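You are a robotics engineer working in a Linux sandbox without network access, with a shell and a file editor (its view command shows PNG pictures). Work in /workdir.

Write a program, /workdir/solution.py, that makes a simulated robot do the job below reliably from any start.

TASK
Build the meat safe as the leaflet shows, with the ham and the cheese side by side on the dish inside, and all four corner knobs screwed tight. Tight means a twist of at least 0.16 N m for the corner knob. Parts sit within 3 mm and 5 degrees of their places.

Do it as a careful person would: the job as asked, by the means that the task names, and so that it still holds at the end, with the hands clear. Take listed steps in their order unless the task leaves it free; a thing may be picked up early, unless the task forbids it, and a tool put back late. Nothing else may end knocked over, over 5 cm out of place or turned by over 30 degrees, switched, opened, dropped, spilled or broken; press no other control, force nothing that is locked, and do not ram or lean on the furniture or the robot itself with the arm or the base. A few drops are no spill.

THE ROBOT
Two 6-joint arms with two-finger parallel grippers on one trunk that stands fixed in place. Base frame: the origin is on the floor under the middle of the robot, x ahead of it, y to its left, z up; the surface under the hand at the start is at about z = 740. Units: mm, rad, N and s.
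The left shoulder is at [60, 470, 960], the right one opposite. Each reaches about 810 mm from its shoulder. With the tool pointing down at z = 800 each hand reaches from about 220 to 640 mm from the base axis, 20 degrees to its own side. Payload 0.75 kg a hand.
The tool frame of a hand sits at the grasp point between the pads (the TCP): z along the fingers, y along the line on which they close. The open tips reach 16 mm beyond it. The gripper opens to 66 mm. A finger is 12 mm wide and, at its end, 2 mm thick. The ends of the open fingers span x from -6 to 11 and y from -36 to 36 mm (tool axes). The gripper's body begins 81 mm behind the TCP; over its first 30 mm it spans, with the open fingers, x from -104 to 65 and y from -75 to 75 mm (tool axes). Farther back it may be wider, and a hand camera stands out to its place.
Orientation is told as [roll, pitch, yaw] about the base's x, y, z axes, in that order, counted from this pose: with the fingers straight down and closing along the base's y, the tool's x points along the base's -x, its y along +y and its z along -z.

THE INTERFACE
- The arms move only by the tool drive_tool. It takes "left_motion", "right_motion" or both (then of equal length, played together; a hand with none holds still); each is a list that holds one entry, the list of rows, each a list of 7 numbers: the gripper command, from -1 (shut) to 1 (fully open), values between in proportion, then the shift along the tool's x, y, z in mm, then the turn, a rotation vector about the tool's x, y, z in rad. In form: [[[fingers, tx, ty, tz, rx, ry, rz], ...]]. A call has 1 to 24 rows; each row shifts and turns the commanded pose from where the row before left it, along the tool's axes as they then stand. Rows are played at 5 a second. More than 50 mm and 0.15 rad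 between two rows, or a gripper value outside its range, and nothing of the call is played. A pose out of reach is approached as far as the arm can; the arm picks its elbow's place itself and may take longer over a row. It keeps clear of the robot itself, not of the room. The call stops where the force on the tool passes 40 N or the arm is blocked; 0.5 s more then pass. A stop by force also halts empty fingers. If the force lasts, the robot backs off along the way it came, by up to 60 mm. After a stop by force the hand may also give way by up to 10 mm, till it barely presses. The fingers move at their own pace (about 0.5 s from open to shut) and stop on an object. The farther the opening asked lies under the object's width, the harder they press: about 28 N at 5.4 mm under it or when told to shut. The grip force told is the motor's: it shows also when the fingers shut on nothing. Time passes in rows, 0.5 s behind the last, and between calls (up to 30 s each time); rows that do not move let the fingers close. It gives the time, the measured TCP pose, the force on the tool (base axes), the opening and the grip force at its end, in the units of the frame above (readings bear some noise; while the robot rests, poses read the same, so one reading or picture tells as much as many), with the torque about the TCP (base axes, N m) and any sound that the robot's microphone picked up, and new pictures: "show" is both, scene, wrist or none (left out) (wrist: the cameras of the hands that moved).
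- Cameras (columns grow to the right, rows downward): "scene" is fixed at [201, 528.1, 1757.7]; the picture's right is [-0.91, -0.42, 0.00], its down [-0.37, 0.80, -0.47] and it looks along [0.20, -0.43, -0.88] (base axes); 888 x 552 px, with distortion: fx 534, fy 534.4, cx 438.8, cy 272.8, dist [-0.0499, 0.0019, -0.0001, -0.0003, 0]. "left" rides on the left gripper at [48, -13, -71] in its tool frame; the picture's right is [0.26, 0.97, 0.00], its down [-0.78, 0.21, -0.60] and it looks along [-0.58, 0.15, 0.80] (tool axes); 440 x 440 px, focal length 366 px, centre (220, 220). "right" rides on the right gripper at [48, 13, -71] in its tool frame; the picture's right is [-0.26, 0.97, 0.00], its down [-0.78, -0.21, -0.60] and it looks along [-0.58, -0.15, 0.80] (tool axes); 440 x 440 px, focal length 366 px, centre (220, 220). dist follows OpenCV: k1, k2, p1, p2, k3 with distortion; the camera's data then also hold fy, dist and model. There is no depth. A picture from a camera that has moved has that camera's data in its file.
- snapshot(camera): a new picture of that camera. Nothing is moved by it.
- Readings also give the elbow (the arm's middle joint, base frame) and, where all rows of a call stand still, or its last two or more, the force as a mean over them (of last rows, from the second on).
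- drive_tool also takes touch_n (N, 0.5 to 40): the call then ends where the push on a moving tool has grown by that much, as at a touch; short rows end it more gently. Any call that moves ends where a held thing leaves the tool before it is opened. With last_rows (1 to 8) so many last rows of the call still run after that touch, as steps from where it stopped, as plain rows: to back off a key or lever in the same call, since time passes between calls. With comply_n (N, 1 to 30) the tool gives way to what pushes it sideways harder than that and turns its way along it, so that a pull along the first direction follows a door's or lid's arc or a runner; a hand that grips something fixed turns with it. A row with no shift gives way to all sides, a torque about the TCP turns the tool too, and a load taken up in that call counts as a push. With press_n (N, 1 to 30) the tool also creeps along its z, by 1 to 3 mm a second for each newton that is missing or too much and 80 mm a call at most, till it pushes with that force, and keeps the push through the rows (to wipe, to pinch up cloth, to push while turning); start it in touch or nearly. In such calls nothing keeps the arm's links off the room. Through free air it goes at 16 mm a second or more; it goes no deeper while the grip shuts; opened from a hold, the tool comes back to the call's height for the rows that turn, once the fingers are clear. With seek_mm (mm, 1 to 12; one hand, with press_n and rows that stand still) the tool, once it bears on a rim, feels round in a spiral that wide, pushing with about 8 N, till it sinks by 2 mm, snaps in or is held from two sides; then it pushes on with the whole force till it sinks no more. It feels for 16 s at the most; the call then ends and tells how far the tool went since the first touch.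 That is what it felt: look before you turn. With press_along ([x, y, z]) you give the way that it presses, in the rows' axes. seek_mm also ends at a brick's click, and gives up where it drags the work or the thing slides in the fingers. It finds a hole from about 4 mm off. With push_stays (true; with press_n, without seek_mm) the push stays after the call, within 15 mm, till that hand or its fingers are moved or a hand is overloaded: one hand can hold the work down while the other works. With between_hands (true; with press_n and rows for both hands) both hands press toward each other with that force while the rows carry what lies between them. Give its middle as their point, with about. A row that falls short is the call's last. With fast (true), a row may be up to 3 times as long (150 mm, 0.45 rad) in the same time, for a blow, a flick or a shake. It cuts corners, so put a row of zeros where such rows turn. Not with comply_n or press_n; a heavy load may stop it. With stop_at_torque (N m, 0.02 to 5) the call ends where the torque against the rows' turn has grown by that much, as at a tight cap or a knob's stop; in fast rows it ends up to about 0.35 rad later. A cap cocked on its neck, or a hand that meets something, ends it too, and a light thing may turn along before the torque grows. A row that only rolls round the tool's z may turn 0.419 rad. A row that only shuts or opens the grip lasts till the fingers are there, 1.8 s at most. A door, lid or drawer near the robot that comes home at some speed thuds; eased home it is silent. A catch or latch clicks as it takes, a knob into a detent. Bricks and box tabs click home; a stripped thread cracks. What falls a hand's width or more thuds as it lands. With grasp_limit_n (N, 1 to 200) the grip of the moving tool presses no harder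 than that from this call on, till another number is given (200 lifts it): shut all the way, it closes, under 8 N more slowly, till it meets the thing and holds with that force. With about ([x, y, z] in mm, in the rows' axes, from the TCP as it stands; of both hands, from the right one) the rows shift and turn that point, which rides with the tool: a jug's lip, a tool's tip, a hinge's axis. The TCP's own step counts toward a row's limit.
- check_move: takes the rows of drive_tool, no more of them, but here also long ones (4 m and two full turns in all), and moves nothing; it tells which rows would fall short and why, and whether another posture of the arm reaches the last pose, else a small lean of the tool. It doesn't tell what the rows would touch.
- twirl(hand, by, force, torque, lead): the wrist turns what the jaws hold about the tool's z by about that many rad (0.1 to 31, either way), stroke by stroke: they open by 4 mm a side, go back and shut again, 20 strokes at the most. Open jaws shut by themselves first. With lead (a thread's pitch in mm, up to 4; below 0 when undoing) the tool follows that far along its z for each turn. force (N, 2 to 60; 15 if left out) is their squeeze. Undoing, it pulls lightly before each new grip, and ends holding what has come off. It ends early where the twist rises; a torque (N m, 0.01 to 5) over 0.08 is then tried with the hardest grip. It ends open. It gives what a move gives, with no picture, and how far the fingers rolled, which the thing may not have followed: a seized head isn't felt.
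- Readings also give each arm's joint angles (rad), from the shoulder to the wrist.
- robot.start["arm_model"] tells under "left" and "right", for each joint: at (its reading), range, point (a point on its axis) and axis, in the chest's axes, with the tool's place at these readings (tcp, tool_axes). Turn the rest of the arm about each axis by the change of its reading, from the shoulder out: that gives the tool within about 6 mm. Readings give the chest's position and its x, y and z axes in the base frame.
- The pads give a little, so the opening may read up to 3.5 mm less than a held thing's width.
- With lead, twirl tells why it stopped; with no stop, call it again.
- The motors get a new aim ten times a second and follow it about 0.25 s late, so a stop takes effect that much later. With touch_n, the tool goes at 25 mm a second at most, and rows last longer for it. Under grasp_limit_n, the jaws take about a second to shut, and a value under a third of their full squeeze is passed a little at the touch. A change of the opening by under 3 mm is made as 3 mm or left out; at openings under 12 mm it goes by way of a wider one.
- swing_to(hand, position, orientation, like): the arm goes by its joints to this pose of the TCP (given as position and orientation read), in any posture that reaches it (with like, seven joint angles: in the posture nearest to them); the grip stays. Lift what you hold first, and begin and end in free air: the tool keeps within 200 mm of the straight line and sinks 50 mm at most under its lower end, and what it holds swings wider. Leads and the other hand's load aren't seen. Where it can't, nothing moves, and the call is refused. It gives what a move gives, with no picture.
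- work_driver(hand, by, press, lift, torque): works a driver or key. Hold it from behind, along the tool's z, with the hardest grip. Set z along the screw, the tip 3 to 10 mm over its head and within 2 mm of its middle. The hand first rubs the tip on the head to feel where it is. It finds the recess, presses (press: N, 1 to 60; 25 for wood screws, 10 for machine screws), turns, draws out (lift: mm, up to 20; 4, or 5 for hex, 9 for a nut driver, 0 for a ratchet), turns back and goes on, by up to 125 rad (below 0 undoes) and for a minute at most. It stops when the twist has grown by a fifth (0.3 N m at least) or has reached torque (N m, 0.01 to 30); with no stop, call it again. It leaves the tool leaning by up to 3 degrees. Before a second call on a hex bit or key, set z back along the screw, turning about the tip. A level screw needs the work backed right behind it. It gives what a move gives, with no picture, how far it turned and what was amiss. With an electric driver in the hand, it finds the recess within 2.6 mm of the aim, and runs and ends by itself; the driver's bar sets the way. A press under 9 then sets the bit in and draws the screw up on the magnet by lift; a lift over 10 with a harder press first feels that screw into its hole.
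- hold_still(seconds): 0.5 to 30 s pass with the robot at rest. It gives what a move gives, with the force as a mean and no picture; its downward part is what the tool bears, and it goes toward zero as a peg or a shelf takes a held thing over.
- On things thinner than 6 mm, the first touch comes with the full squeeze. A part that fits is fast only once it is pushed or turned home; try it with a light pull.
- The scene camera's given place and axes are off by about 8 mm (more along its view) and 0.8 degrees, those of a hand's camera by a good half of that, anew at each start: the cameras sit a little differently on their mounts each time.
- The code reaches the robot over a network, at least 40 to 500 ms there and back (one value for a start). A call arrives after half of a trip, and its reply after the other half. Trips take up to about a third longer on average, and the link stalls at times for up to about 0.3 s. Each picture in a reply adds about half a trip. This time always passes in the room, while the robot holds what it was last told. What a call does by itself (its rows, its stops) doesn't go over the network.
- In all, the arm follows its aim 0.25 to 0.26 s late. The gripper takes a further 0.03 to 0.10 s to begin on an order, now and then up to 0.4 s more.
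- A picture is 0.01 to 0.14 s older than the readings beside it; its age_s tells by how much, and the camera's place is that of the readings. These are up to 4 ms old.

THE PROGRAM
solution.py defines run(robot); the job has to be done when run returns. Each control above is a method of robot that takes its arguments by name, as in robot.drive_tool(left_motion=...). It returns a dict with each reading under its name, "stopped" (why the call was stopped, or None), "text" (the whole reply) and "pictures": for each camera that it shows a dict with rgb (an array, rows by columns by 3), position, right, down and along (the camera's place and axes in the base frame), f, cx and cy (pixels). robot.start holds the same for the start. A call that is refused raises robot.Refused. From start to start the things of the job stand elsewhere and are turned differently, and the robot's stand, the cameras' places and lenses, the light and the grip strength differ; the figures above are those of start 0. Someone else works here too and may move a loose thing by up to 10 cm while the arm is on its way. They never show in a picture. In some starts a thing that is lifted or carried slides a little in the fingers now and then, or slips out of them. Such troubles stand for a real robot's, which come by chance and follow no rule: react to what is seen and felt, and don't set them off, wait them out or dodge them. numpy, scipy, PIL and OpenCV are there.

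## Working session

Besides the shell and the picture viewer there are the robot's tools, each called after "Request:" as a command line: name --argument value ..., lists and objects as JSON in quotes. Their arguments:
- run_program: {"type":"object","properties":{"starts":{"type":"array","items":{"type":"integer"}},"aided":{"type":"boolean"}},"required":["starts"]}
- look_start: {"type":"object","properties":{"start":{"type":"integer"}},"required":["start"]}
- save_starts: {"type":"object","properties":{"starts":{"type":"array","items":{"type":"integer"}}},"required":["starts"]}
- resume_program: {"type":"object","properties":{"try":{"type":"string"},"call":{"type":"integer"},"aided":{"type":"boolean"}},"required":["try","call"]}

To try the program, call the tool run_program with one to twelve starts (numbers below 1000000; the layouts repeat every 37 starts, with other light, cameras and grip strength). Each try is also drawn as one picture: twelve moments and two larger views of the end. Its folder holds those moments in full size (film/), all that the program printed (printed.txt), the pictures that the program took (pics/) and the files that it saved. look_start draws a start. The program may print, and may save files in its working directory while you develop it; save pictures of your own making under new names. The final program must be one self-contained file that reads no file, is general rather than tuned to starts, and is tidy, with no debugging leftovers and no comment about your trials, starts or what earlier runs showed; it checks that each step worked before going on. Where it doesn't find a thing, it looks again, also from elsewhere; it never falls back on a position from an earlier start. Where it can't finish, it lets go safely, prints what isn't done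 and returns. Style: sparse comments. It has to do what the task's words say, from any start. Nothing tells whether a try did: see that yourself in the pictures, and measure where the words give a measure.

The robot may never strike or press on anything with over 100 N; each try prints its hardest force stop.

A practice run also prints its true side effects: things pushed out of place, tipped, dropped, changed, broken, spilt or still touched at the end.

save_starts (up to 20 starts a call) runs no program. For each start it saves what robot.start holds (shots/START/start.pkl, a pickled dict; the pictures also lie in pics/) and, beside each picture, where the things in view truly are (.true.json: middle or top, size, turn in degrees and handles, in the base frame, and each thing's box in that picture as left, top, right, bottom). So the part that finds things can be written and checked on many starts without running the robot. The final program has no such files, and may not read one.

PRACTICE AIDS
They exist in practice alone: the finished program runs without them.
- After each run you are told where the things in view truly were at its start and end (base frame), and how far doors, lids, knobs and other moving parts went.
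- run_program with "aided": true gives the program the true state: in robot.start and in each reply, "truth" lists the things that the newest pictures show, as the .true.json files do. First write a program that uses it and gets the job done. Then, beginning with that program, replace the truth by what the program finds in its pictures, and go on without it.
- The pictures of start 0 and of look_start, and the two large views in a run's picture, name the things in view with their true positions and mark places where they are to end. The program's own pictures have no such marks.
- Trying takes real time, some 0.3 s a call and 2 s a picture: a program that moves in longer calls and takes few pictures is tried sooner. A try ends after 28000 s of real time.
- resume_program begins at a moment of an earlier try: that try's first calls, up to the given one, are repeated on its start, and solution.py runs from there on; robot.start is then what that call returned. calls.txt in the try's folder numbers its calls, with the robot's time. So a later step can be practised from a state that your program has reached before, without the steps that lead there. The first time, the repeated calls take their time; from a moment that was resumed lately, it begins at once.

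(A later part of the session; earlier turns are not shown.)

```bash
cd /workdir && cat src/80_handle.py
```

```text
# ---------------------------------------------------------------- taking and putting

def heights(thing, goal):
    """How high the corners of the thing's foot are above their places."""
    return (apply(thing.T, thing.shape.tips) - apply(goal, thing.shape.tips))[:, 2]


def misfit(thing, goal):
    """How far the thing's foot is from its place: across, upward (mm) and by its turn (rad)."""
    off = untwist(inv(goal) @ thing.T)
    turn = lean_of(inv(goal) @ thing.T) if thing.shape.round else norm(off[3:])
    return norm(off[:2]), heights(thing, goal).max(), turn


class Hands(Bench):
    """Takes parts, passes them from hand to hand and sets them in place."""

    def reach(self, arm, T):
        q = arm.joints(T, -0.02)
        if q is None:
            raise Again(f"the {arm.side} arm cannot reach {T[:3, 3].round()}")
        return q

    def go(self, arm, T):
        """Brings the tool to T, with the idle hand out of its way."""
        other, q = self.other(arm), self.reach(arm, T)
        if not other.held and (gap(arm.body(q), other.body(), 110) < 110 or self.route(arm, q) is None):
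            self.park(other)
        self.travel(arm, q)

    def creep(self, arm, T, step=4.0, free=True):
        """Comes to T in short closed-loop steps."""
        start = arm.tool()
        count = int(norm(untwist(inv(start) @ T) * (1, 1, 1, 100, 100, 100)) / step) + 1
        for k in range(1, count + 1):
            arm.follow([self.reach(arm, blend(start, T, k / count))], free=free)

    def refind(self, thing, views):
        """Refines the place of a thing that stands free, if the newest view still shows it there."""
        before, sigma = thing.T, (3, 3, 0.7, 0, 0, 0.004 if thing.on and thing in self.posts else 0.04)
        if thing in self.panels:  # Seen edge-on, a panel shows only where its plane lies.
            sigma = (0.6, 3, 0.3, 0, 0, 0.02)
        free = lambda: [Freedom([thing], sigma, flat(*before[:3, 3], yaw_of(before)))]
        share = fit(views[-1:], free(), self.world, WIDE)[0]
        gone, thing.T = share < 0.42 and thing.shown >= 12, before
        note(f'   refind {thing.name} {[v.index for v in views]} share {share:.2f} of {thing.shown}', end=' ')
        if gone:
            raise Again(f"the {thing.name} is not where it was", thing)
        fit(views, free(), self.world, WIDE)
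        note('moved', deg(inv(before) @ thing.T))

    def study(self, views, thing, sigma, frame, starts, seat=None):
        """Fits the thing from several starts, together with its seat's support; gives the share of its edges found."""
        group = [t for t in self.group(seat.support) if t is not thing] if seat and seat.support else []
        riders = [t for t in group[1:] if t not in self.posts + [self.frame]]
        first, best = {t: t.T for t in [thing] + group}, (-1.0, None)
        for start in starts:
            for t in first:
                t.T = first[t]
            thing.T = frame @ twist(start) @ inv(frame) @ thing.T
            freedoms = [Freedom([thing], sigma, frame)]
            if group:
                freedoms += [resting(group, 1.5, 0.01, height=0.1)]
                freedoms += [Freedom([post], (0.4, 0.4, 0.1, 0.003, 0.003, 0.015)) for post in seat.guides]
            share = fit(views, freedoms, self.world, WIDE, FAIR if seat else STEADY, riders)[0]
            if share > best[0] + 0.02:
                best = share, {t: t.T for t in first}
            if share > 0.82:
                break
        found, shown = sum(t.found for t in group), sum(t.shown for t in group)
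        there = shown < 60 or found > 0.3 * shown
        for t, T in (best[1] if best[0] > 0.4 and there else first).items():
            t.T = T
        note(f'   study {thing.name} {[v.index for v in views]} share {best[0]:.2f} of {thing.shown} moved', deg(inv(frame) @ thing.T @ inv(first[thing]) @ frame), *[f'{t.name} {t.found}/{t.shown} {deg(inv(first[t]) @ t.T)[[0, 1, 5]]}' for t in group[:1] + list(seat.guides if seat else [])])
        if not there:
            raise Again(f"the {seat.support.name} is not where it was", seat.support)
        return best[0]

    def measure(self, arm, views, seat=None):
        """Finds how the held thing lies in the fingers, in which it may have slid and swung."""
        thing = arm.held
        sigma = np.array([4, 1.2, 4, 0.025, 0.06, 0.025]) * np.repeat([1, thing.shape.wobble], 3) + np.repeat([0, thing.doubt], 3)
        slides = [(x, 0, z, 0, turn, 0) for x, z, turn in ((0, 0, 0), (0, 4, 0), (0, 0, 0.05), (0, 0, -0.05), (4, 0, 0), (-4, 0, 0),
                                                          (0, 8, 0), (0, -4, 0), (0, 0, 0.12), (0, 0, -0.12))]
        share = self.study(views, thing, sigma, arm.tool(), [s for s in slides if abs(s[4]) <= 2 * sigma[4]], seat)
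        if share < 0.62 and len(views) > 1:
            swings = np.arange(-20, 21) * 0.035 * (thing.shape.wobble == 1)
            motions = scan(views, [thing], arm.tool() @ pose(R=rot_x(np.pi / 2)), 18, np.unique(swings), 3, 6)
            slides = [untwist(inv(arm.tool()) @ motion @ arm.tool()) for motion in [np.eye(4)] + motions]
            share = self.study(views, thing, sigma, arm.tool(), slides, seat)
        thing.grip = inv(arm.tool()) @ thing.T
        return share

    def take_hold(self, arm, thing, grasp):
        """Shuts the fingers on the thing, which squares itself to the pads as far as friction lets it."""
        shape = thing.shape
        arm.jaws(0, shape.force, rest=10 if shape.force < 8 else 6)
        note(f'   shut {arm.width:.1f} miss', deg(inv(thing.T @ grasp.entry) @ arm.tool()))
        if not max(shape.width - 4.5, 1.2) < arm.width < shape.width + 3 + 70 * grasp.doubt:
            arm.jaws(shape.opening)
            arm.move(behind(arm.tool()), step=12)
            raise Again(f"the {thing.name} was not between the fingers", thing)
        off = untwist(inv(thing.T @ grasp.entry) @ arm.tool()) * (1, 0, 1, 0, 1, 0)
        thing.grip, thing.doubt, thing.on = inv(grasp.pose @ twist(off)), grasp.doubt, None
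        arm.held = thing

    def pick(self, arm, thing, grasp):
        """Takes the thing up; where the grasp is a poor one, only draws it nearer if that helps."""
        arm.opening = thing.shape.opening
        self.go(arm, behind(thing.T @ grasp.entry))
        views = []
        for back in (34, 13):
            views.append(self.look(arm))
            self.refind(thing, views)
            arm.move(behind(thing.T @ grasp.entry, back), step=8)
        self.refind(thing, views + [self.look(arm)])
        depth = TENON * (thing in self.posts) + SLOT * (thing in self.panels)
        thing.origin = Seat(thing.on, inv(thing.on.T) @ thing.T, depth) if thing.on else Seat(None, thing.T)
        self.creep(arm, thing.T @ grasp.entry)
        self.take_hold(arm, thing, grasp)
        start, stood = arm.tool(), thing.origin.goal()
        end = drag_plan(self, arm, stood) if grasp.doubt and not thing.origin.support else None
        if end is not None:
            note('   DRAG', show(stood), show(end))
            arm.move(end @ inv(stood) @ start, step=5, free=False)
            self.let_go(arm)
            thing.T = end
            return self.locate(thing)
        arm.move(raised(start, 16), step=4, free=False)
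        arm.move(raised(start, thing.shape.rise), step=8)
        if thing not in self.panels:
            self.measure(arm, [self.look(arm)])

    def sweep_in(self, thing):
        """Sweeps a thing that lies out of reach nearer with an edge of the top frame."""
        arm, frame = self.nearest_arm(thing.T[:3, 3]), self.frame
        plan = sweep_plan(self, arm, frame, thing)
        if plan is None:
            raise Failed(f"the {thing.name} is out of reach")
        grasp, way, end = plan
        note('SWEEP IN', grasp.pose[:3, 3], 'tilt', np.arccos(-grasp.pose[2, 2]), show(way[0]), show(way[-1]), show(end))
        if not arm.held:
            self.pick(arm, frame, grasp)
        tool = lambda T: T @ inv(frame.grip)
        self.go(arm, tool(raised(way[0], 45)))
        self.measure(arm, [self.look(arm)])
        self.creep(arm, tool(way[0]), 8)
        thing.T = end
        arm.move(*map(tool, [*way[1:], way[-2], raised(way[-2], 45)]), step=6, free=False)
        self.install([frame], [frame.origin])
        self.locate(thing)

    def hand_over(self, plan):
        giver, taker, thing, second = plan.arm, self.other(plan.arm), plan.thing, plan.second.pose
        self.go(giver, plan.meeting @ inv(thing.grip))
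        views = self.observe([taker], np.vstack([apply(thing.T, thing.shape.tips), *[surface([thing])] * 4]), 300, 0.5, 2)
        self.measure(giver, views)
        taker.opening = thing.shape.opening
        self.travel(taker, self.reach(taker, behind(thing.T @ second)))
        self.measure(giver, views + [self.look(taker)])
        taker.move(behind(thing.T @ second, 30), step=10)
        taker.move(behind(thing.T @ second, 12), step=6)
        self.creep(taker, thing.T @ second)
        self.take_hold(taker, thing, plan.second)
        giver.held = None
        giver.jaws(thing.shape.opening, rest=4)
        giver.move(behind(giver.tool()), step=8, free=False)

    def lower(self, arm, goal, height, free=False):
        """One step to height above goal; gives how far above that the held thing stays, and its worst miss across."""
        thing = arm.held
        arm.follow([self.reach(arm, raised(goal, height) @ inv(thing.grip))], free=free)
        miss = apply(thing.T, thing.shape.tips) - apply(goal, thing.shape.tips)
        note(f'{height:.0f}:{miss[:, 2].mean() - height:+.1f}({norm(miss[:, :2], axis=1).max():.1f})', end=' ')
        return miss[:, 2].mean() - height, norm(miss[:, :2], axis=1).max()

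    def line_up(self, arm, goal, depth):
        """Brings the held thing to just above its fit; False if something is in the way."""
        arm.move(raised(goal, max(depth + 9, heights(arm.held, goal).min())) @ inv(arm.held.grip), step=8)
        for _ in range(4):
            if self.lower(arm, goal, depth + 9, free=True)[0] > -3:
                break
        blocked = 0
        for step in range(9):
            short, across = self.lower(arm, goal, depth + max(4, 6 - step), free=not blocked)
            blocked = (blocked + 1) * (short > 2.5)
            if blocked == 3 or step and across < 0.75 + 0.1 * step:
                break
        return blocked < 3

    def enter(self, arm, seat, goal):
        """Starts the held thing into its fit. One that catches by an end swings in the fingers unfelt, so long fits get a look."""
        depth = seat.depth
        if not any(height + self.lower(arm, goal, height)[0] < depth - 2 for height in (depth - 3.5, depth - 4.5)):
            return False
        if depth > 20:
            self.lower(arm, goal, depth - 8)
            self.measure(arm, [self.look(self.other(arm)), self.look(arm)], seat)
            note('   entered', heights(arm.held, goal) - depth, end=' ')
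            return heights(arm.held, goal).max() < depth - 2.5
        return True

    def insert(self, arm, seat, goal):
        """Lowers the held thing into its fit; False where it comes to a stop short of its place."""
        if not self.line_up(arm, goal, seat.depth) or seat.depth and not self.enter(arm, seat, goal):
            note(arm.force)
            return False
        height = min(seat.depth - 3.5, heights(arm.held, goal).mean()) if seat.depth else 4
        while True:
            height = max(-2, height - np.clip(height / 4, 4, 12))
            short, across = self.lower(arm, goal, height)
            if short > 7 or across > 7 or height + short < 0.8 or height == -2:
                note(arm.force)
                return height + short < (2.8 if seat.depth else 4.5)

    def slide_in(self, arm, goal, depth):
        """For a shallow recess: dips a corner by the hand into it and draws that corner against the walls."""
        grip = inv(arm.held.grip)[:2, 3]
        corner = np.where(np.abs(grip) > 12, np.sign(grip), self.rng.choice((-1, 1)))
        way = lambda far: goal @ pose((*far * corner, 0))
        if not self.line_up(arm, way(-2.2), depth):
            return False
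        for far in np.arange(-2.2, 8.5, 1.3):
            self.lower(arm, way(far), 0)
            if (apply(inv(goal), arm.held.T[:3, 3])[:2] * corner).min() > 0.4:
                break
        note(arm.force)
        return True

    def let_go(self, arm):
        thing, arm.held = arm.held, None
        arm.jaws(thing.shape.width + 10, rest=4)
        start = arm.tool()
        arm.move(behind(start, 20), step=5, free=False)
        arm.move(behind(start), step=14)

    def sits(self, thing, seat, views):
        """Whether the views show the thing in its seat. A deep fit leaves it little play, so that is tried first."""
        believed, tight = thing.T, 0.0
        if seat.depth and not seat.shallow:
            thing.T = seat.goal()
            tight = self.study(views, thing, (0.7, 0.7, 0.3, 0.003, 0.003, 0.015), thing.T, [np.zeros(6)], seat)
            believed, thing.T = thing.T, believed
        share = self.study(views, thing, np.array([2, 2, 2, 0.025, 0.025, 0.03]) * np.repeat([1, thing.shape.wobble], 3), thing.T, [np.zeros(6)], seat)
        if tight > max(share - 0.06, 0.4):
            thing.T, share = believed, tight
        across, up, turn = misfit(thing, seat.goal())
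        note(f'   sits? across {across:.1f} up {up:.1f} turn {57 * turn:.1f}')
        play = 4 if seat.depth else 2.3 if len(self.free_arms()) == 2 else 1.9
        return share > 0.4 and across < play and up < seat.height_limit and turn < rad(4)

    def lift(self, arm, height):
        """Raises the tool by height, or as far as the arm reaches."""
        goals = (raised(arm.tool(), z) for z in np.arange(height, 0, -4))
        for goal in itertools.islice((T for T in goals if arm.line(arm.q, T, 5)), 1):
            arm.move(goal, step=5, free=False)

    def put(self, arm, seat):
        """Sets the held thing into the seat while the other hand watches, and lets go once it is seen to sit."""
        thing, other, tips = arm.held, self.other(arm), arm.held.shape.tips
        aside = np.zeros(3)
        if seat.depth == POST_HEIGHT:  # A panel waits beside its line, clear of the studs.
            aside = 24 * seat.goal()[:3, 1] * np.sign(seat.goal()[:3, 1] @ (arm.shoulder - seat.goal()[:3, 3]))
        hover = lambda: shifted(seat.goal(), aside + (seat.depth + HOVER) * UP) @ inv(thing.grip)
        self.go(arm, hover())
        last = seat.goal() @ inv(thing.grip)
        arm.reserved = np.concatenate([arm.body(self.reach(arm, T), thing.shape.opening) for T in (last, behind(last))])
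        watched, unsure = [], False
        for attempt in range(12):
            if attempt % 4 == 0 or unsure:
                points = np.vstack([apply(thing.T, tips), apply(raised(seat.goal(), seat.depth + 1), tips)])
                watched = self.observe([other], points, 170 + 0.6 * np.ptp(points, axis=0).max(), 0.6, 2, watched[-1:])
            else:
                watched = [self.look(other)]
            unsure = self.measure(arm, watched + [self.look(arm)], seat) < 0.4 and thing.shown > 40
            search = rot_z(2.4 * attempt)[:, 0] * (attempt % 2) * min(0.25 * (attempt - 1), 1.6)
            note('   try', attempt, end=' ')
            if unsure:
                continue
            if aside.any():
                arm.move(hover(), step=8)
            if seat.shallow:
                if self.slide_in(arm, seat.goal(), seat.depth):
                    break
            elif self.insert(arm, seat, shifted(seat.goal(), search)):
                down = self.sits(thing, seat, [self.look(other), self.look(arm)])
                thing.grip = inv(arm.tool()) @ thing.T
                if down:
                    break
            self.lift(arm, max(8, seat.depth + 12 - heights(thing, seat.goal()).min()))
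            if aside.any() and heights(thing, seat.goal()).mean() > seat.depth:
                arm.move(shifted(arm.tool(), aside), step=8, free=False)
        else:
            thing.balks += 1
            raise (Again if thing.balks < 4 else Failed)(f"the {thing.name} does not go in")
        self.let_go(arm)
        arm.reserved, thing.on = boxes(), seat.support
        views = [self.look(arm), self.look(other)]
        if seat.shallow:
            views += self.observe(self.arms, apply(raised(thing.T, 18), tips), 260, 0.55, 2, views)
        return self.sits(thing, seat, views)

    def withdraw(self, arm):
        """Brings a hand back into free air after a trouble, with its load if it still has it."""
        arm.reserved = boxes()
        self.call("hold_still", seconds=0.5)
        if arm.held and arm.width < max(arm.held.shape.width - 5, 1.2):
            thing, arm.held = arm.held, None
            thing.T = thing.shape.on_table(*thing.T[:2, 3], yaw_of(thing.T))
        arm.sync()
        for way in (raised(arm.tool(), 25), behind(arm.tool(), 40))[::1 if arm.held else -1]:
            if gap(arm.body(), self.obstacles(arm)) < 12 and arm.line(arm.q, way, 8):
                arm.move(way, step=8, free=False)
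                break

    def locate(self, thing):
        """Searches for a thing that is not where it was, together with what it stands on or bears."""
        group = self.group(thing.on or thing)
        turns, step = [0] if thing.shape.round else rad(np.arange(-60, 61, 6)), 4 if thing in self.knobs else 6
        if len(group) > 1:
            seen = group if group[0] is not self.base else [self.frame] if self.frame in group else [self.base]
            views = self.find(seen, np.mean([t.T[:2, 3] for t in seen], axis=0), 130, rad(np.arange(-30, 31, 5)), 6, 340,
                              riders=[t for t in group if t not in seen])
            with suppress(Failed):
                return thing in seen + [self.base] or self.find([thing], thing.T[:2, 3], 25, turns, step, 250, views)
        thing.on, spot = None, thing.T[:2, 3]
        try:
            views = self.find([thing], spot, 130, turns, step, 340, matcher=match_fallen)
        except Failed:
            views = self.find([thing], spot, 330, turns, step, 430, matcher=match_fallen)
        if thing.shape.lies:
            close = self.observe(self.free_arms(), surface([thing]), 240 if thing in self.posts else 170, 0.9, 2)
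            match_fallen(close or views, [thing], thing.T[:2, 3], 30, turns, 3, self.world)
            if thing in self.posts:
                self.orient(thing, close + views)
            other_way = thing.T @ pose(KNOB_HEIGHT * UP, rot_y(np.pi))
            if thing in self.knobs and hole_shows(close + views, other_way) > hole_shows(close + views, thing.T):
                thing.T = other_way
        note('   located', thing.name, show(thing.T))

    def clearings(self, thing, lying=False):
        """Free places on the table between the thing and the nearer shoulder, to stand it on or to lay it crosswise."""
        shape, places = thing.shape, []
        ahead, others = self.nearest_arm(thing.T[:3, 3]).heading(thing.T[:3, 3]), self.scenery(thing)[2:]
        for far, aside in [(0, 0), *itertools.product((55, 110, 170), (0, 0.7, -0.7, 1.7, -1.7))]:
            x, y = thing.T[:2, 3] - far * rot_z(ahead + aside)[:2, 0]
            if lying:
                places += [shape.on_table(x, y, ahead + turn, SIDEWAYS) @ flat(0, 0, 0, roll) for turn in QUARTERS[1::2]
                           for roll in (ALL_ROUND if shape.round else QUARTERS)]
            elif thing not in self.posts + self.panels:
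                places += [shape.on_table(x, y, yaw) for yaw in ALL_ROUND[::2]]
        on_table = lambda T: T[0, 3] > self.base.T[0, 3] - 40 and self.span[0] < T[1, 3] < self.span[1]
        return [Seat(None, T) for T in places if on_table(T) and gap(moved(T, shape.solid), others) > 15]

    def plans(self, things, seats, stopovers, handover):
        """Plans for the next move of one of the things, the more direct first."""
        thing = things[0]
        holders = [arm for arm in self.arms if arm.held is thing]
        yield choose(self, things, seats, stopovers + [thing.origin] * len(holders), handover)
        if lean_of(thing.T) > 1 and not holders:
            yield choose(self, [thing], stopovers + self.clearings(thing))
            yield choose(self, [thing], self.clearings(thing, lying=True))
        yield choose(self, [thing], seats, self.clearings(thing))
        if holders and handover:
            yield regrasp_plan(self, holders[0])
        if holders:
            yield choose(self, [thing], [thing.origin], handover=handover)

    def recover(self, thing):
        for arm in self.arms:
            self.withdraw(arm)
        if all(arm.held is not thing for arm in self.arms):
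            self.locate(thing)

    def carry_out(self, plan):
        """Whether the thing has come to the plan's seat. After a grasp of doubtful outcome the rest is planned anew."""
        arm = plan.arm
        note('PLAN', plan.thing.name, plan.arm.side, round(plan.cost, 1), 'tilt', round(57 * np.arccos(-plan.grasp.pose[2, 2])), plan.grasp.pose[:3, 3], 'lean' * (not np.allclose(plan.grasp.pose, plan.grasp.pose if plan.grasp.entry is None else plan.grasp.entry)), 'handover' if plan.second else '', 'to', plan.seat and show(plan.seat.place), 'call', CALLS[0])
        if not arm.held:
            self.pick(arm, plan.thing, plan.grasp)
            if plan.grasp.doubt:
                return False
        if plan.second:
            self.hand_over(plan)
            arm = self.other(arm)
        return bool(plan.seat) and self.put(arm, plan.seat)

    def install(self, things, seats, stopovers=list, handover=False, fetch=None):
        """Brings one of the things to one of the seats, and tells which; fetch helps where it is out of reach."""
        lost = None
        for _ in range(16):
            try:
                if lost:
                    self.recover(lost)
                thing, lost = things[0], None
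                plan = next((p for p in self.plans(things, seats, stopovers(), handover) if p.arm), None)
                if plan:
                    things = [plan.thing]
                    if self.carry_out(plan) and plan.seat in seats:
                        return plan.thing
                elif fetch and len(self.free_arms()) == 2 and not thing.on:
                    fetch(thing)
                else:
                    raise Failed(f"the {thing.name} is out of reach")
            except Again as trouble:
                note('TROUBLE', trouble)
                lost = trouble.lost or lost or things[0]
        raise Failed(f"the {things[0].name} is not in its place")

    def set_down(self, arm):
        """Lowers the held thing till it rests on whatever is below, and lets go."""
        row = [-1.0, *map(float, -10 * arm.tool()[2, :3]), 0, 0, 0]
        self.call("drive_tool", **{arm.side + "_motion": [[row] * 24]}, touch_n=12)
        arm.lose_sync()
        self.let_go(arm)

    def clear(self):
        """Puts back what the hands still hold, and takes them out of the way."""
        for arm in self.arms:
            with suppress(Failed):
                self.withdraw(arm)
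                if arm.held:
                    self.install([arm.held], [arm.held.origin], handover=True)
        for arm in self.arms:
            with suppress(Failed):
                if arm.held:
                    self.set_down(arm)
                self.park(arm)
```

```bash
cd /workdir && cat src/85_job.py src/90_run.py; cat final.py mk.sh
```

```text
# ---------------------------------------------------------------- the job

CORNER_NAMES = ("near left", "near right", "far right", "far left")
SIDE_NAMES = ("left", "near", "right", "far")
Arc = collections.namedtuple("Arc", "gain arm tilt first ahead last")


def on_knob(foot, heading, tilt):
    """The tool's pose with its pads on a knob."""
    return hand(foot + (KNOB_GRIP + tilt) * UP, heading, tilt) @ pose((0, 0, -7))


class Job(Hands):
    """The leaflet's steps. Places are given in the base's axes: x to the robot's left, y toward the robot."""

    def __init__(self, robot):
        super().__init__(robot)
        self.corners, self.sides, self.capped = {}, {}, {}

    def set_dish(self):
        self.install([self.dish], [Seat(self.base, flat(0, 0, -RECESS, a), RECESS) for a in QUARTERS[::2]])

    def set_ham(self):
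        spots = lambda x, *turns: [Seat(self.base, flat(x, 0, 0, a + turn)) for a in QUARTERS[::2] for turn in turns]
        self.install([self.ham], spots(35, 0), lambda: spots(-35, 0) + spots(-15, 0, 0.5, -0.5, 1, -1, np.pi / 2), fetch=self.fetch_ham)

    def fetch_ham(self, ham):
        """Gets a cheese that lies near out of the way, into the top frame's opening; else sweeps the ham in."""
        if norm((self.cheese.T - ham.T)[:2, 3]) < 250 and norm((self.cheese.T - self.frame.T)[:2, 3]) > 30:
            self.install([self.cheese], [Seat(None, self.frame.T @ flat(0, 0, -BOARD, a)) for a in ALL_ROUND], fetch=self.sweep_in)
        else:
            self.sweep_in(ham)

    def set_cheese(self):
        self.install([self.cheese], [Seat(self.base, flat(-35.5, 0, 0, a)) for a in ALL_ROUND], fetch=self.sweep_in)

    def set_post(self, corner):
        def stopovers():
            holes = [(self.base, flat(x, y, 0)) for x, y in CORNERS] + [(self.post_rack, flat(x, 0, RACK_TOP)) for x in POST_ROW]
            return [Seat(support, T @ flat(0, 0, 0, a), TENON) for support, T in holes for a in QUARTERS
                    if min(norm((support.T @ T - post.T)[:2, 3]) for post in self.posts) > 20]

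        loose = [post for post in self.posts if post not in self.corners.values()]
        seat = Seat(self.base, flat(*CORNERS[corner], 0, np.pi + QUARTERS[corner]), TENON)
        self.corners[corner] = self.install(loose, [seat], stopovers)

    def set_panel(self, side):
        middle, guides = (CORNERS[side] + CORNERS[side - 1]) / 2, [self.corners[side], self.corners[(side - 1) % 4]]
        loose = [panel for panel in self.panels[side % 2::2] if panel not in self.sides.values()]
        seats = [Seat(self.base, flat(*middle, 0, QUARTERS[side] + a), POST_HEIGHT, guides) for a in QUARTERS[1::2]]
        self.sides[side] = self.install(loose, seats, handover=True)

    def set_frame(self):
        self.install([self.frame], [Seat(self.base, flat(0, 0, POST_HEIGHT + BOARD, a), STUD, self.posts) for a in QUARTERS[::2]])

    def arc(self, knob):
        """The arm, tilt and span of headings with which the knob is turned in the fewest strokes."""
        foot, obstacles, options = knob.T[:3, 3], self.scenery(knob), []
        for arm, tilt in itertools.product(self.arms, np.arange(7) * 0.15):
            def workable(heading):
                low, high = (arm.joints(raised(on_knob(foot, heading, tilt), z), 0.1) for z in (-THREAD, 3))
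                return low is not None and high is not None and gap(arm.body(low)[:6], obstacles, 5) >= 5

            ahead = arm.heading(foot)
            ends = [list(itertools.takewhile(workable, ahead + side * np.arange(0, 2.85, 0.1))) for side in (1, -1)]
            if all(ends) and arm.joints(behind(on_knob(foot, ahead, tilt), 30), 0.03) is not None:
                gain = (ends[0][-1] - ends[1][-1]) * (1 - 0.6 * tilt) - norm(foot - arm.shoulder) / 1000
                options.append(Arc(gain, arm, tilt, ends[0][-1], ahead, ends[1][-1]))
        if not options:
            raise Failed("a corner knob is out of reach")
        return max(options, key=lambda arc: arc.gain)

    def orbit(self, arc, foot, heading, free=True):
        """Swings the tool round the upright axis through foot."""
        arm = arc.arm
        start = arc.ahead + wrap(yaw_of(arm.tool() @ flat(0, 0, 0, np.pi / 2)) - np.pi / 2 - arc.ahead)
        if arc.tilt:
            headings = np.linspace(start, heading, int(abs(heading - start) / 0.135) + 2)[1:]
            arm.follow([self.reach(arm, on_knob(foot, h, arc.tilt)) for h in headings], free=free)
        else:
            arm.roll(start - heading)

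    def stroke(self, arc, knob, twists, turn):
        """Grips the knob and turns it by what turn() says, as far as the arc goes; notes the twists felt."""
        arm, heading = arc.arm, arc.first
        grasp = lambda: on_knob(knob.T[:3, 3], heading, arc.tilt)
        self.orbit(arc, knob.T[:3, 3], heading)
        fit([self.look(arm)], [resting([knob], 1.5, 0, height=0.05)], self.world, FINE)
        for _ in range(3):
            if norm((arm.tool() - grasp())[:3, 3]) > 1.7:
                self.creep(arm, grasp())
        arm.jaws(0, rest=4)
        if abs(arm.width - knob.shape.width + 1) > 3:
            raise Again("a corner knob was not between the fingers")
        miss = (arm.tool() - grasp())[:3, 3]
        foot = knob.T[:3, 3] + (miss[2] - PITCH) * UP
        if not arc.tilt:
            arm.follow([self.reach(arm, raised(arm.tool(), -PITCH))], free=False)
        n = len(twists)
        while turn() and heading - turn() > arc.last - 0.01 and norm((arm.tool() - grasp())[:2, 3] - miss[:2]) < 3.5:
            heading -= turn()
            self.orbit(arc, foot, heading, free=False)
            twists.append(arm.twist)
        note('   stroke', np.round(twists[n:], 2), 'miss', miss, 'drift', (arm.tool() - grasp())[:3, 3] - miss, 'grip', LAST['reply'][arm.side + '_gripper_force'])
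        knob.T = raised(knob.T, -min(PITCH * (arc.first - heading) / 2 / np.pi, self.knob_gap(knob)))
        arm.jaws(knob.shape.opening)

    def screw_down(self, arc, knob):
        """Spins the knob nearly down, then feels it home; gives the twist that it bears."""
        def gently():
            firm = np.array(twists) > 0.15
            return 0 if firm.sum() > 5 or np.sum(np.array(twists) > 0.28) > 1 else 0.1 if firm[-2:].any() else 0.3

        spin, twists = 2 * np.pi * (self.knob_gap(knob) / PITCH - 0.6), []
        count = int(np.ceil(spin / (arc.first - arc.last)))
        for k in range(count):
            self.stroke(arc, knob, twists, lambda: spin / count * (len(twists) <= k))
            if max(twists, default=0) > 0.2:
                break
        for _ in range(10):
            if gently():
                self.stroke(arc, knob, twists, gently)
        return np.mean(sorted(twists)[-2:]) - np.median([0.06] + [twist for twist in twists if twist < 0.13])

    def knob_gap(self, knob):
        return apply(inv(self.frame.T), knob.T[:3, 3])[2]

    def tighten(self, knob, seat):
        knob.T = raised(knob.T, THREAD - self.knob_gap(knob))
        for _ in range(5):
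            arc = self.arc(knob)
            arm, twist, start = arc.arm, 0.0, on_knob(knob.T[:3, 3], arc.ahead, arc.tilt)
            note('SWEEP', arm.side, round(arc.tilt, 2), round(arc.first - arc.last, 1), 'call', CALLS[0])
            try:
                self.park(self.other(arm))
                arm.opening = knob.shape.opening
                self.go(arm, behind(start, 30))
                fit([self.look(arm)], [resting([knob], 2, 0, height=0.05)], self.world, WIDE)
                arm.move(behind(on_knob(knob.T[:3, 3], arc.ahead, arc.tilt), 3), step=6)
                twist = self.screw_down(arc, knob)
                self.orbit(arc, knob.T[:3, 3], arc.ahead)
                arm.move(behind(arm.tool(), 30), step=6)
            except Again as trouble:
                note('TROUBLE', trouble)
                arm.jaws(knob.shape.opening, rest=4)
                self.withdraw(arm)
            views = [self.look(arm)] + self.observe([self.other(arm)], surface([knob]), 230, 0.5)
            if self.study(views, knob, (1, 1, 2, 0.003, 0.003, 0), knob.T, [(0, 0, z, 0, 0, 0) for z in (0, 3, -3, 6)], seat) < 0.4:
                return False
            note('   twist', round(twist, 3), 'gap', round(self.knob_gap(knob), 2))
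            if twist > TIGHT + 0.02 and self.knob_gap(knob) < 1.8:
                return True
        raise Failed("a corner knob does not get tight")

    def set_knob(self, corner):
        def stopovers():
            ledge = [flat(x, y, POST_HEIGHT + BOARD) for x, y in ((-96, 0), (-35, 71), (35, 71), (-35, -71))]
            return [Seat(self.base, T @ flat(0, 0, 0, a)) for T in ledge for a in QUARTERS]

        loose = [knob for knob in self.knobs if knob not in self.capped.values()]
        place = flat(*CORNERS[corner], POST_HEIGHT + BOARD + THREAD)
        seats = [Seat(self.base, place @ flat(0, 0, 0, a), STUD - BOARD - THREAD, [self.corners[corner]]) for a in ALL_ROUND]
        for _ in range(2):
            knob = self.install(loose, seats, stopovers)
            if self.tighten(knob, seats[0]):
                self.capped[corner] = knob
                return
            knob.on, loose = None, [knob]
            self.locate(knob)
        raise Failed("a corner knob is not on its stud")

    def set_lid(self):
        self.install([self.lid], [Seat(self.frame, flat(0, 0, 0, a), 6.0) for a in QUARTERS[::2]])


def run(robot):
    job = Job(robot)
    steps = [("finding the parts", job.survey), ("the dish", job.set_dish), ("the ham", job.set_ham), ("the cheese", job.set_cheese),
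             *((f"the {CORNER_NAMES[k]} post", partial(job.set_post, k)) for k in (2, 3, 1, 0)),
             *((f"the {SIDE_NAMES[k]} panel", partial(job.set_panel, k)) for k in (3, 2, 0, 1)),
             ("the top frame", job.set_frame),
             *((f"the {CORNER_NAMES[k]} knob", partial(job.set_knob, k)) for k in (3, 2, 0, 1)),
             ("the lid", job.set_lid)]
    try:
        while steps:
            steps[0][1]()
            steps.pop(0)
        print("The meat safe is built.")
    except Failed as failure:
        print(f"Stopped because {failure}. Not done: {', '.join(name for name, _ in steps)}.")
    finally:
        job.clear()
# builds the final solution.py (no dev code)
import glob, re, ast
s=''.join(open(f).read() for f in sorted(glob.glob('src/[1-9]*.py')))
out=[l for l in s.split('\n') if not re.match(r'\s*(note\(|self\.misses = |n = len\(twists\))', l)]
s='\n'.join(out)
ast.parse(s)
for w in ('note(','CALLS','LAST','deg(','show(','.index for'): assert w not in s,w
open('solution.py','w').write(s)
print(len(out),'lines; longest',max(map(len,out)))
#!/bin/bash
cd /workdir; cat src/[1-9]*.py src/dev.py $1 > solution.py; python3 -c "import ast;ast.parse(open('solution.py').read())"
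```

```bash
cd /workdir && cat src/75_plan.py; cat sub.py; cat exp6.py src/dev.py
```

```text
# ---------------------------------------------------------------- choosing grasps

DETOUR_COST = 3.0
HOVER = 18.0
Plan = collections.namedtuple("Plan", "cost thing arm grasp seat second meeting", defaults=[None] * 6)


class Seat:
    """A place on a support, with a fit that begins depth above it. It follows the posts that guide the part, if any."""

    def __init__(self, support, place, depth=0.0, guides=()):
        self.support, self.place, self.depth, self.guides = support, place, depth, guides
        self.shallow = 0 < depth < 5
        self.height_limit = min(depth * 0.43, 2.4) if depth else 4.5

    def goal(self):
        T = self.support.T if self.support else np.eye(4)
        if self.guides:
            tops = apply(inv(T), [apply(post.T, (0, 0, POST_HEIGHT)) for post in self.guides])[:, :2]
            homes = CORNERS[norm(tops[:, None] - CORNERS, axis=2).argmin(1)]
            turn = np.angle(np.vdot((homes - homes.mean(0)) @ (1, 1j), (tops - tops.mean(0)) @ (1, 1j)))
            T = T @ flat(*tops.mean(0), 0, turn) @ flat(*-homes.mean(0), 0)
        return T @ self.place


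def behind(tool, distance=60.0):
    """The tool drawn back in the plane of its fingers, but never much less steeply than 60 degrees."""
    tilt = np.arctan2(tool[2, 0], -tool[2, 2])
    return tool @ pose(rot_y(np.clip(tilt, -0.55, 0.55) - tilt) @ (0, 0, -distance))


def strain(arm, shape, tool, rise, opening, obstacles):
    """How awkward it is to come to this grasp from behind and to raise it; infinite where it can't be done."""
    cost, postures = 0.0, []
    for T in (raised(tool, rise), tool, behind(tool)):
        postures.append(arm.joints(T, 0.06))
        if postures[-1] is None or np.abs(postures[-1] - postures[0]).max() > 1.1:
            return np.inf
    for q, width in zip(postures, (shape.width, opening, opening)):
        body = arm.body(q, width)
        room = gap(body[:6], obstacles, 25)
        tips = gap(body[6:], obstacles, 8) if room >= 5 else -np.inf
        if tips < -2:
            return np.inf
        limits = np.minimum(q - LOW, HIGH - q)[2:]
        cost = max(cost, (25 - room) / 15 + (8 - tips) / 10 + 10 * (tips < 0.3) + 2 * np.clip(0.45 - limits, 0, 1).sum())
    return cost


def taking(arm, shape, T, obstacles, limit=22.0):
    """The cost of the easiest grasp on a part at T."""
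    for grasp in (g for g in shape.grasps if g.cost < limit):
        limit = min(limit, grasp.cost + strain(arm, shape, T @ grasp.entry, shape.rise, shape.opening, obstacles))
    return limit


def hands_apart(shape, first, second):
    if norm(first[:3, 3] - second[:3, 3]) < 30 or first[:3, 2] @ second[:3, 2] > 0.8:
        return False
    body = np.concatenate([GRIPPER, fingers(shape.opening)])
    return all(gap(moved(a, body), moved(b, body), 6) > 5
               for a, b in ((first, second), (behind(first), second), (first, behind(second))))


def meeting_place(shape, giver, first, taker, second, obstacles):
    """Where in mid-air a part can change hands, and at what cost."""
    best = np.inf, None
    for x, y, z, yaw in itertools.product((340, 400, 280), (0, 70, -70), (880, 950), ALL_ROUND):
        T, cost = flat(x, y, z, yaw), abs(y) / 200 + abs(x - 340) / 200 + (z - 880) / 200
        q = giver.joints(T @ first, 0.2) if cost < best[0] else None
        p = taker.joints(T @ second, 0.2) if q is not None else None
        if p is not None and gap(moved(T, shape.solid), obstacles) > ROOM:
            if gap(giver.body(q)[:1], taker.body(p)) > 30 and gap(giver.body(q), taker.body(p)[:1]) > 30:
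                cost += sum(strain(arm, shape, T @ G, 0, shape.opening, obstacles) for arm, G in ((giver, first), (taker, second)))
                best = min(best, (cost, T), key=lambda b: b[0])
    return best


def best_plan(rig, thing, seats, limit=np.inf, handover=False):
    """The easiest way to bring the thing to one of the seats, by one hand or from hand to hand."""
    shape, obstacles = thing.shape, rig.scenery(thing)
    best, picks, goals = Plan(limit), [], {seat: seat.goal() for seat in seats}
    options = [(arm, Grasp(0.0, inv(thing.grip))) for arm in rig.arms if arm.held is thing] or \
              [(arm, grasp) for grasp in shape.grasps for arm in rig.free_arms()]

    def placing(arm, grasp, seat):
        return strain(arm, shape, goals[seat] @ grasp.pose, seat.depth + HOVER, shape.width + 8, obstacles)

    for arm, grasp in options:
        cost = grasp.cost
        if cost < best.cost and arm.held is not thing:
            cost += strain(arm, shape, thing.T @ grasp.entry, shape.rise, shape.opening, obstacles)
        if cost < best.cost:
            picks.append((cost, arm, grasp))
            plans = [Plan(cost + placing(arm, grasp, seat), thing, arm, grasp, seat) for seat in seats]
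            best = min([best] + plans, key=lambda p: p.cost)
    if not handover or not picks:
        return best
    spare = best.cost - DETOUR_COST - min(p[0] for p in picks)
    places = [(grasp.cost + placing(arm, grasp, seat), arm, grasp, seat) for grasp in shape.grasps if grasp.cost < spare
              for arm in rig.free_arms() if any(p[1] is not arm for p in picks) for seat in seats]
    pairs = [Plan(a + b + DETOUR_COST, thing, giver, first, seat, second) for a, giver, first in picks
             for b, taker, second, seat in places if taker is not giver and a + b + DETOUR_COST < best.cost]
    pairs = (p for p in sorted(pairs, key=lambda p: p.cost) if p.cost < best.cost and hands_apart(shape, p.grasp.pose, p.second.pose))
    for pair in itertools.islice(pairs, 25):
        cost, T = meeting_place(shape, pair.arm, pair.grasp.pose, rig.other(pair.arm), pair.second.pose, obstacles)
        best = min(best, pair._replace(cost=pair.cost + cost / 2, meeting=T), key=lambda p: p.cost)
    return best


def choose(rig, things, seats, stopovers=(), handover=False):
    """The best plan for any of the things; it may end at a stopover from where the rest is easy."""
    best = Plan(np.inf)
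    for thing in things:
        best = min(best, best_plan(rig, thing, seats, best.cost, handover), key=lambda p: p.cost)
    for stop, thing in itertools.product(stopovers, things):
        if best.cost > DETOUR_COST:
            first = best_plan(rig, thing, [stop], best.cost - DETOUR_COST)
            if first.arm:
                ghost = Thing(thing.name, thing.shape, stop.goal())
                rig.world[rig.world.index(thing)] = ghost
                holders = [(arm, arm.held) for arm in rig.arms]
                first.arm.held = None
                rest = best_plan(rig, ghost, seats, best.cost - DETOUR_COST - first.cost)
                rig.world[rig.world.index(ghost)] = thing
                for arm, held in holders:
                    arm.held = held
                if rest.arm:
                    best = first._replace(cost=first.cost + rest.cost + DETOUR_COST)
    return best


def sweeps(rig, arm, board, thing):
    """Ways to sweep the thing toward the arm with the far end of a long edge of the board: the board's poses, and the thing's last."""
    others = np.concatenate([rig.keep_out, solid(t for t in rig.world if t not in (thing, board))])
    turns = ALL_ROUND if thing.shape.round else QUARTERS
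    for turn, side, bend, pitch in itertools.product(turns, (1, -1), (0, 0.02, 0.04, 0.06, 0.09, 0.12), (0.05, 0.2, 0.33)):
        facing, step = flat(0, 0, 0, turn), flat(0, -10 * side, 0, -bend * side)
        if -0.3 < side * wrap(arm.heading(thing.T[:3, 3]) - yaw_of(thing.T) - turn) < 0.8:
            half = thing.shape.solid[0, int(turn % np.pi < 1), 4]
            hold = pose((17, side * half, 12), rot_y(pitch)) @ flat(-115, side * 90, BOARD)
            path = [thing.T @ facing @ inv(step)]
            while len(path) < 17 and len(path) * bend < 1.1 and gap(moved(path[-1] @ hold, board.shape.solid), others, 7) > 6 \
                    and (len(path) < 4 or gap(moved(path[-1] @ inv(facing), thing.shape.solid), rig.scenery(thing)[2:], 9) > 8):
                path.append(path[-1] @ step)
            for count, spin in itertools.product(range(len(path) - 1, 4, -3), QUARTERS[::2]):
                yield [T @ hold @ flat(0, 0, 0, spin) for T in path[:count]], path[count - 1] @ inv(facing)


def sweep_plan(rig, arm, board, thing):
    """The sweep after which the thing is easiest to take: the grasp on the board, its poses and the thing's last; or None."""
    shape, obstacles, best = board.shape, rig.scenery(board, thing), (np.inf, None)
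    distance = lambda T: norm((T[:3, 3] - arm.shoulder)[:2])
    picks = [(0.0, Grasp(0.0, inv(board.grip)))] if arm.held else \
        [(2 * g.cost + strain(arm, shape, board.T @ g.pose, shape.rise, shape.opening, rig.scenery(board)), g) for g in shape.grasps]
    for way, end in sorted(sweeps(rig, arm, board, thing), key=lambda sweep: distance(sweep[1])):
        rest = 3 * taking(arm, thing.shape, end, obstacles) + distance(end) / 20
        for cost, grasp in picks:
            cost += rest
            for T in (way[0], way[len(way) // 2], way[-1]):
                cost += strain(arm, shape, T @ grasp.pose, 50, shape.width, obstacles) if cost < best[0] else 0
            if cost < best[0] and distance(end) < distance(thing.T) - 10 and arm.line(arm.joints(way[0] @ grasp.pose), way[-1] @ grasp.pose, 10):
                best = cost, (grasp, way, end)
    return best[1]


def drag_plan(rig, arm, start):
    """Where to draw the poorly held thing from start, over the table, for a much better grasp; or None."""
    shape, obstacles, grip = arm.held.shape, rig.scenery(arm.held), inv(arm.tool()) @ start
    room = lambda q: gap(arm.body(q, load=moved(grip, shape.solid)), obstacles[1:], 8)
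    best = taking(arm, shape, start, obstacles) - 1.5, None
    for far, aside, turn in itertools.product((85, 60, 40, 25), (0, 0.4, -0.4, 0.8, -0.8), (0, 0.3, -0.3, 0.55, -0.55)):
        end = shifted(start, -far * rot_z(arm.heading(start[:3, 3]) + aside)[:, 0]) @ flat(0, 0, 0, turn)
        way = arm.line(arm.q, end @ inv(grip), 15)
        if way and min(map(room, way)) > room(arm.q) - 1:
            best = min(best, (taking(arm, shape, end, obstacles, best[0]) + abs(turn), end), key=lambda b: b[0])
    return best[1]


def regrasp_plan(rig, arm):
    """A way to pass the held thing to the other hand, however that one comes to hold it."""
    thing, first = arm.held, inv(arm.held.grip)
    for second in (g for g in thing.shape.grasps if hands_apart(thing.shape, first, g.pose)):
        cost, T = meeting_place(thing.shape, arm, first, rig.other(arm), second.pose, rig.scenery(thing))
        if T is not None:
            return Plan(cost, thing, arm, Grasp(0.0, first), None, second, T)
    return Plan(np.inf)
def sub(f,*pairs):
    s=open(f).read()
    for a,b in pairs:
        assert a in s,(f,a)
        s=s.replace(a,b)
    open(f,'w').write(s)
def between(f,a,b,new):
    s=open(f).read(); i=s.index(a); j=s.index(b,i) if b else len(s)
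    open(f,'w').write(s[:i]+new+s[j:])

def run(robot):
    steps(robot, ALL)


# ---------------------------------------------------------------- dev
import pickle, time, os, io, sys, traceback
np.set_printoptions(suppress=True, precision=2, linewidth=170)
LOG = open('log.txt', 'w')
def note(*a, **k): print(*a, **k, file=LOG, flush=True)
def deg(T): return untwist(T) * (1, 1, 1, 57.3, 57.3, 57.3)
VIEWS = []
CALLS = [0]
LAST = {}
_call = Rig.call
def call(self, control, **a):
    r = _call(self, control, **a)
    CALLS[0] += 1
    LAST['reply'] = r
    if r.get('stopped'): note('   STOP', CALLS[0], control, r['stopped'])
    return r
Rig.call = call
_look = Rig.look
def look(self, arm):
    v = _look(self, arm)
    names = [f.name for f in traceback.extract_stack()[:-1] if f.name not in ('observe', 'run', '<module>', 'wrapped')]
    VIEWS.append(dict(rgb=v.rgb, T=v.T, side=arm.side, q=arm.q.copy(), tag='/'.join(names[-2:]), call=CALLS[0], truth=LAST['reply'].get('truth'),
                      hands=[(a.tool(), a.width) for a in self.arms], mount=arm.mount, errors=arm.errors.copy(), blockers=v.blockers,
                      things=[(t.name, t.shape.solid[0, 0, 4], t.T.copy()) for t in self.world]))
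    v.index = len(VIEWS) - 1
    return v
Rig.look = look
SERVO = []
_follow = Arm.follow
def follow(self, way, rest=0, free=True):
    rec = dict(side=self.side, q0=self.q.copy(), cmd0=self.cmd.copy(), way=np.array(way), rest=rest, free=free, held=self.held and self.held.name, synced=self.synced, bias=self.bias.copy(), band=self.band.copy(),
               who=traceback.extract_stack()[-2].name, call=CALLS[0])
    _follow(self, way, rest, free)
    SERVO.append(dict(rec, q=self.q.copy(), cmd=self.cmd.copy(), force=self.force.copy()))
Arm.follow = follow
def dump():
    pickle.dump(SERVO, open('servo.pkl', 'wb'))
    pickle.dump(VIEWS, open('views.pkl', 'wb'))
def show(T): return f"{T[:3,3].round(1)} yaw {np.degrees(yaw_of(T)):.1f} lean {np.degrees(lean_of(T)):.1f}"
class _P(pickle.Pickler):
    def persistent_id(self, o):
        if isinstance(o, type) and globals().get(o.__name__) is o: return o.__name__
        if o is LAST.get('robot'): return 'ROBOT'
class _U(pickle.Unpickler):
    def persistent_load(self, k): return LAST.get('robot') if k == 'ROBOT' else globals()[k]
def save(job, name):
    _P(open(f'ck_{name}.pkl', 'wb')).dump((job, CALLS[0])); note(f'CHECKPOINT {name} call {CALLS[0]} cpu {time.process_time():.0f}')
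def restore(path):
    LAST['robot0'] = type('R', (), dict(start=pickle.load(open('/workdir/shots/0/start.pkl', 'rb'))))
    job, CALLS[0] = _U(open(path, 'rb')).load()
    for k, v in Job(LAST['robot0']).__dict__.items(): job.__dict__.setdefault(k, v)
    for name in ('dish', 'ham', 'cheese', 'frame', 'lid'): getattr(job, name).shape = globals()[name + '_shape']()
    for k in job.knobs: k.shape = knob_shape()
    for k in job.posts: k.shape = post_shape()
    if os.path.exists(os.path.dirname(path) + '/leaflet.npy'): job.keep_out = moved(np.load(os.path.dirname(path) + '/leaflet.npy') @ LEAFLET, boxes(((0, -212, -150), (310, 212, 0))))
    for t in job.world:
        t.__dict__.setdefault('doubt', 0.0); t.__dict__.setdefault('balks', 0); t.__dict__.setdefault('origin', None); t.shape.__dict__.setdefault('girth', None); t.shape.__dict__.setdefault('rough', 0.0); t.shape.grasps = [Grasp(*g) for g in getattr(t.shape, 'grasps', [])]
        t.shape.__dict__.setdefault('wobble', 1.0); t.shape.__dict__.setdefault('lies', False)
    return job

def steps(robot, todo, ck=None):
    LAST['robot'] = robot
    job = restore(ck) if ck else Job(robot)
    try:
        if ck:
            job.call('hold_still', seconds=0.5)
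            for a in job.arms: a.lose_sync()
        for step in todo:
            getattr(job, step[0])(*step[1:])
            save(job, '_'.join(map(str, step)))
        job.clear()
        print('DONE calls', CALLS[0])
    except Failed as e: print('FAILED', step, e); note('FAILED', e); traceback.print_exc(file=LOG); LOG.flush(); job.clear()
    finally:
        dump()
ALL = [('survey',), ('set_dish',), ('set_ham',), ('set_cheese',), ('set_post', 2), ('set_post', 3), ('set_post', 1), ('set_post', 0),
       ('set_panel', 3), ('set_panel', 2), ('set_panel', 0), ('set_panel', 1), ('set_frame',), ('set_knob', 3), ('set_knob', 2), ('set_knob', 0), ('set_knob', 1), ('set_lid',)]
```

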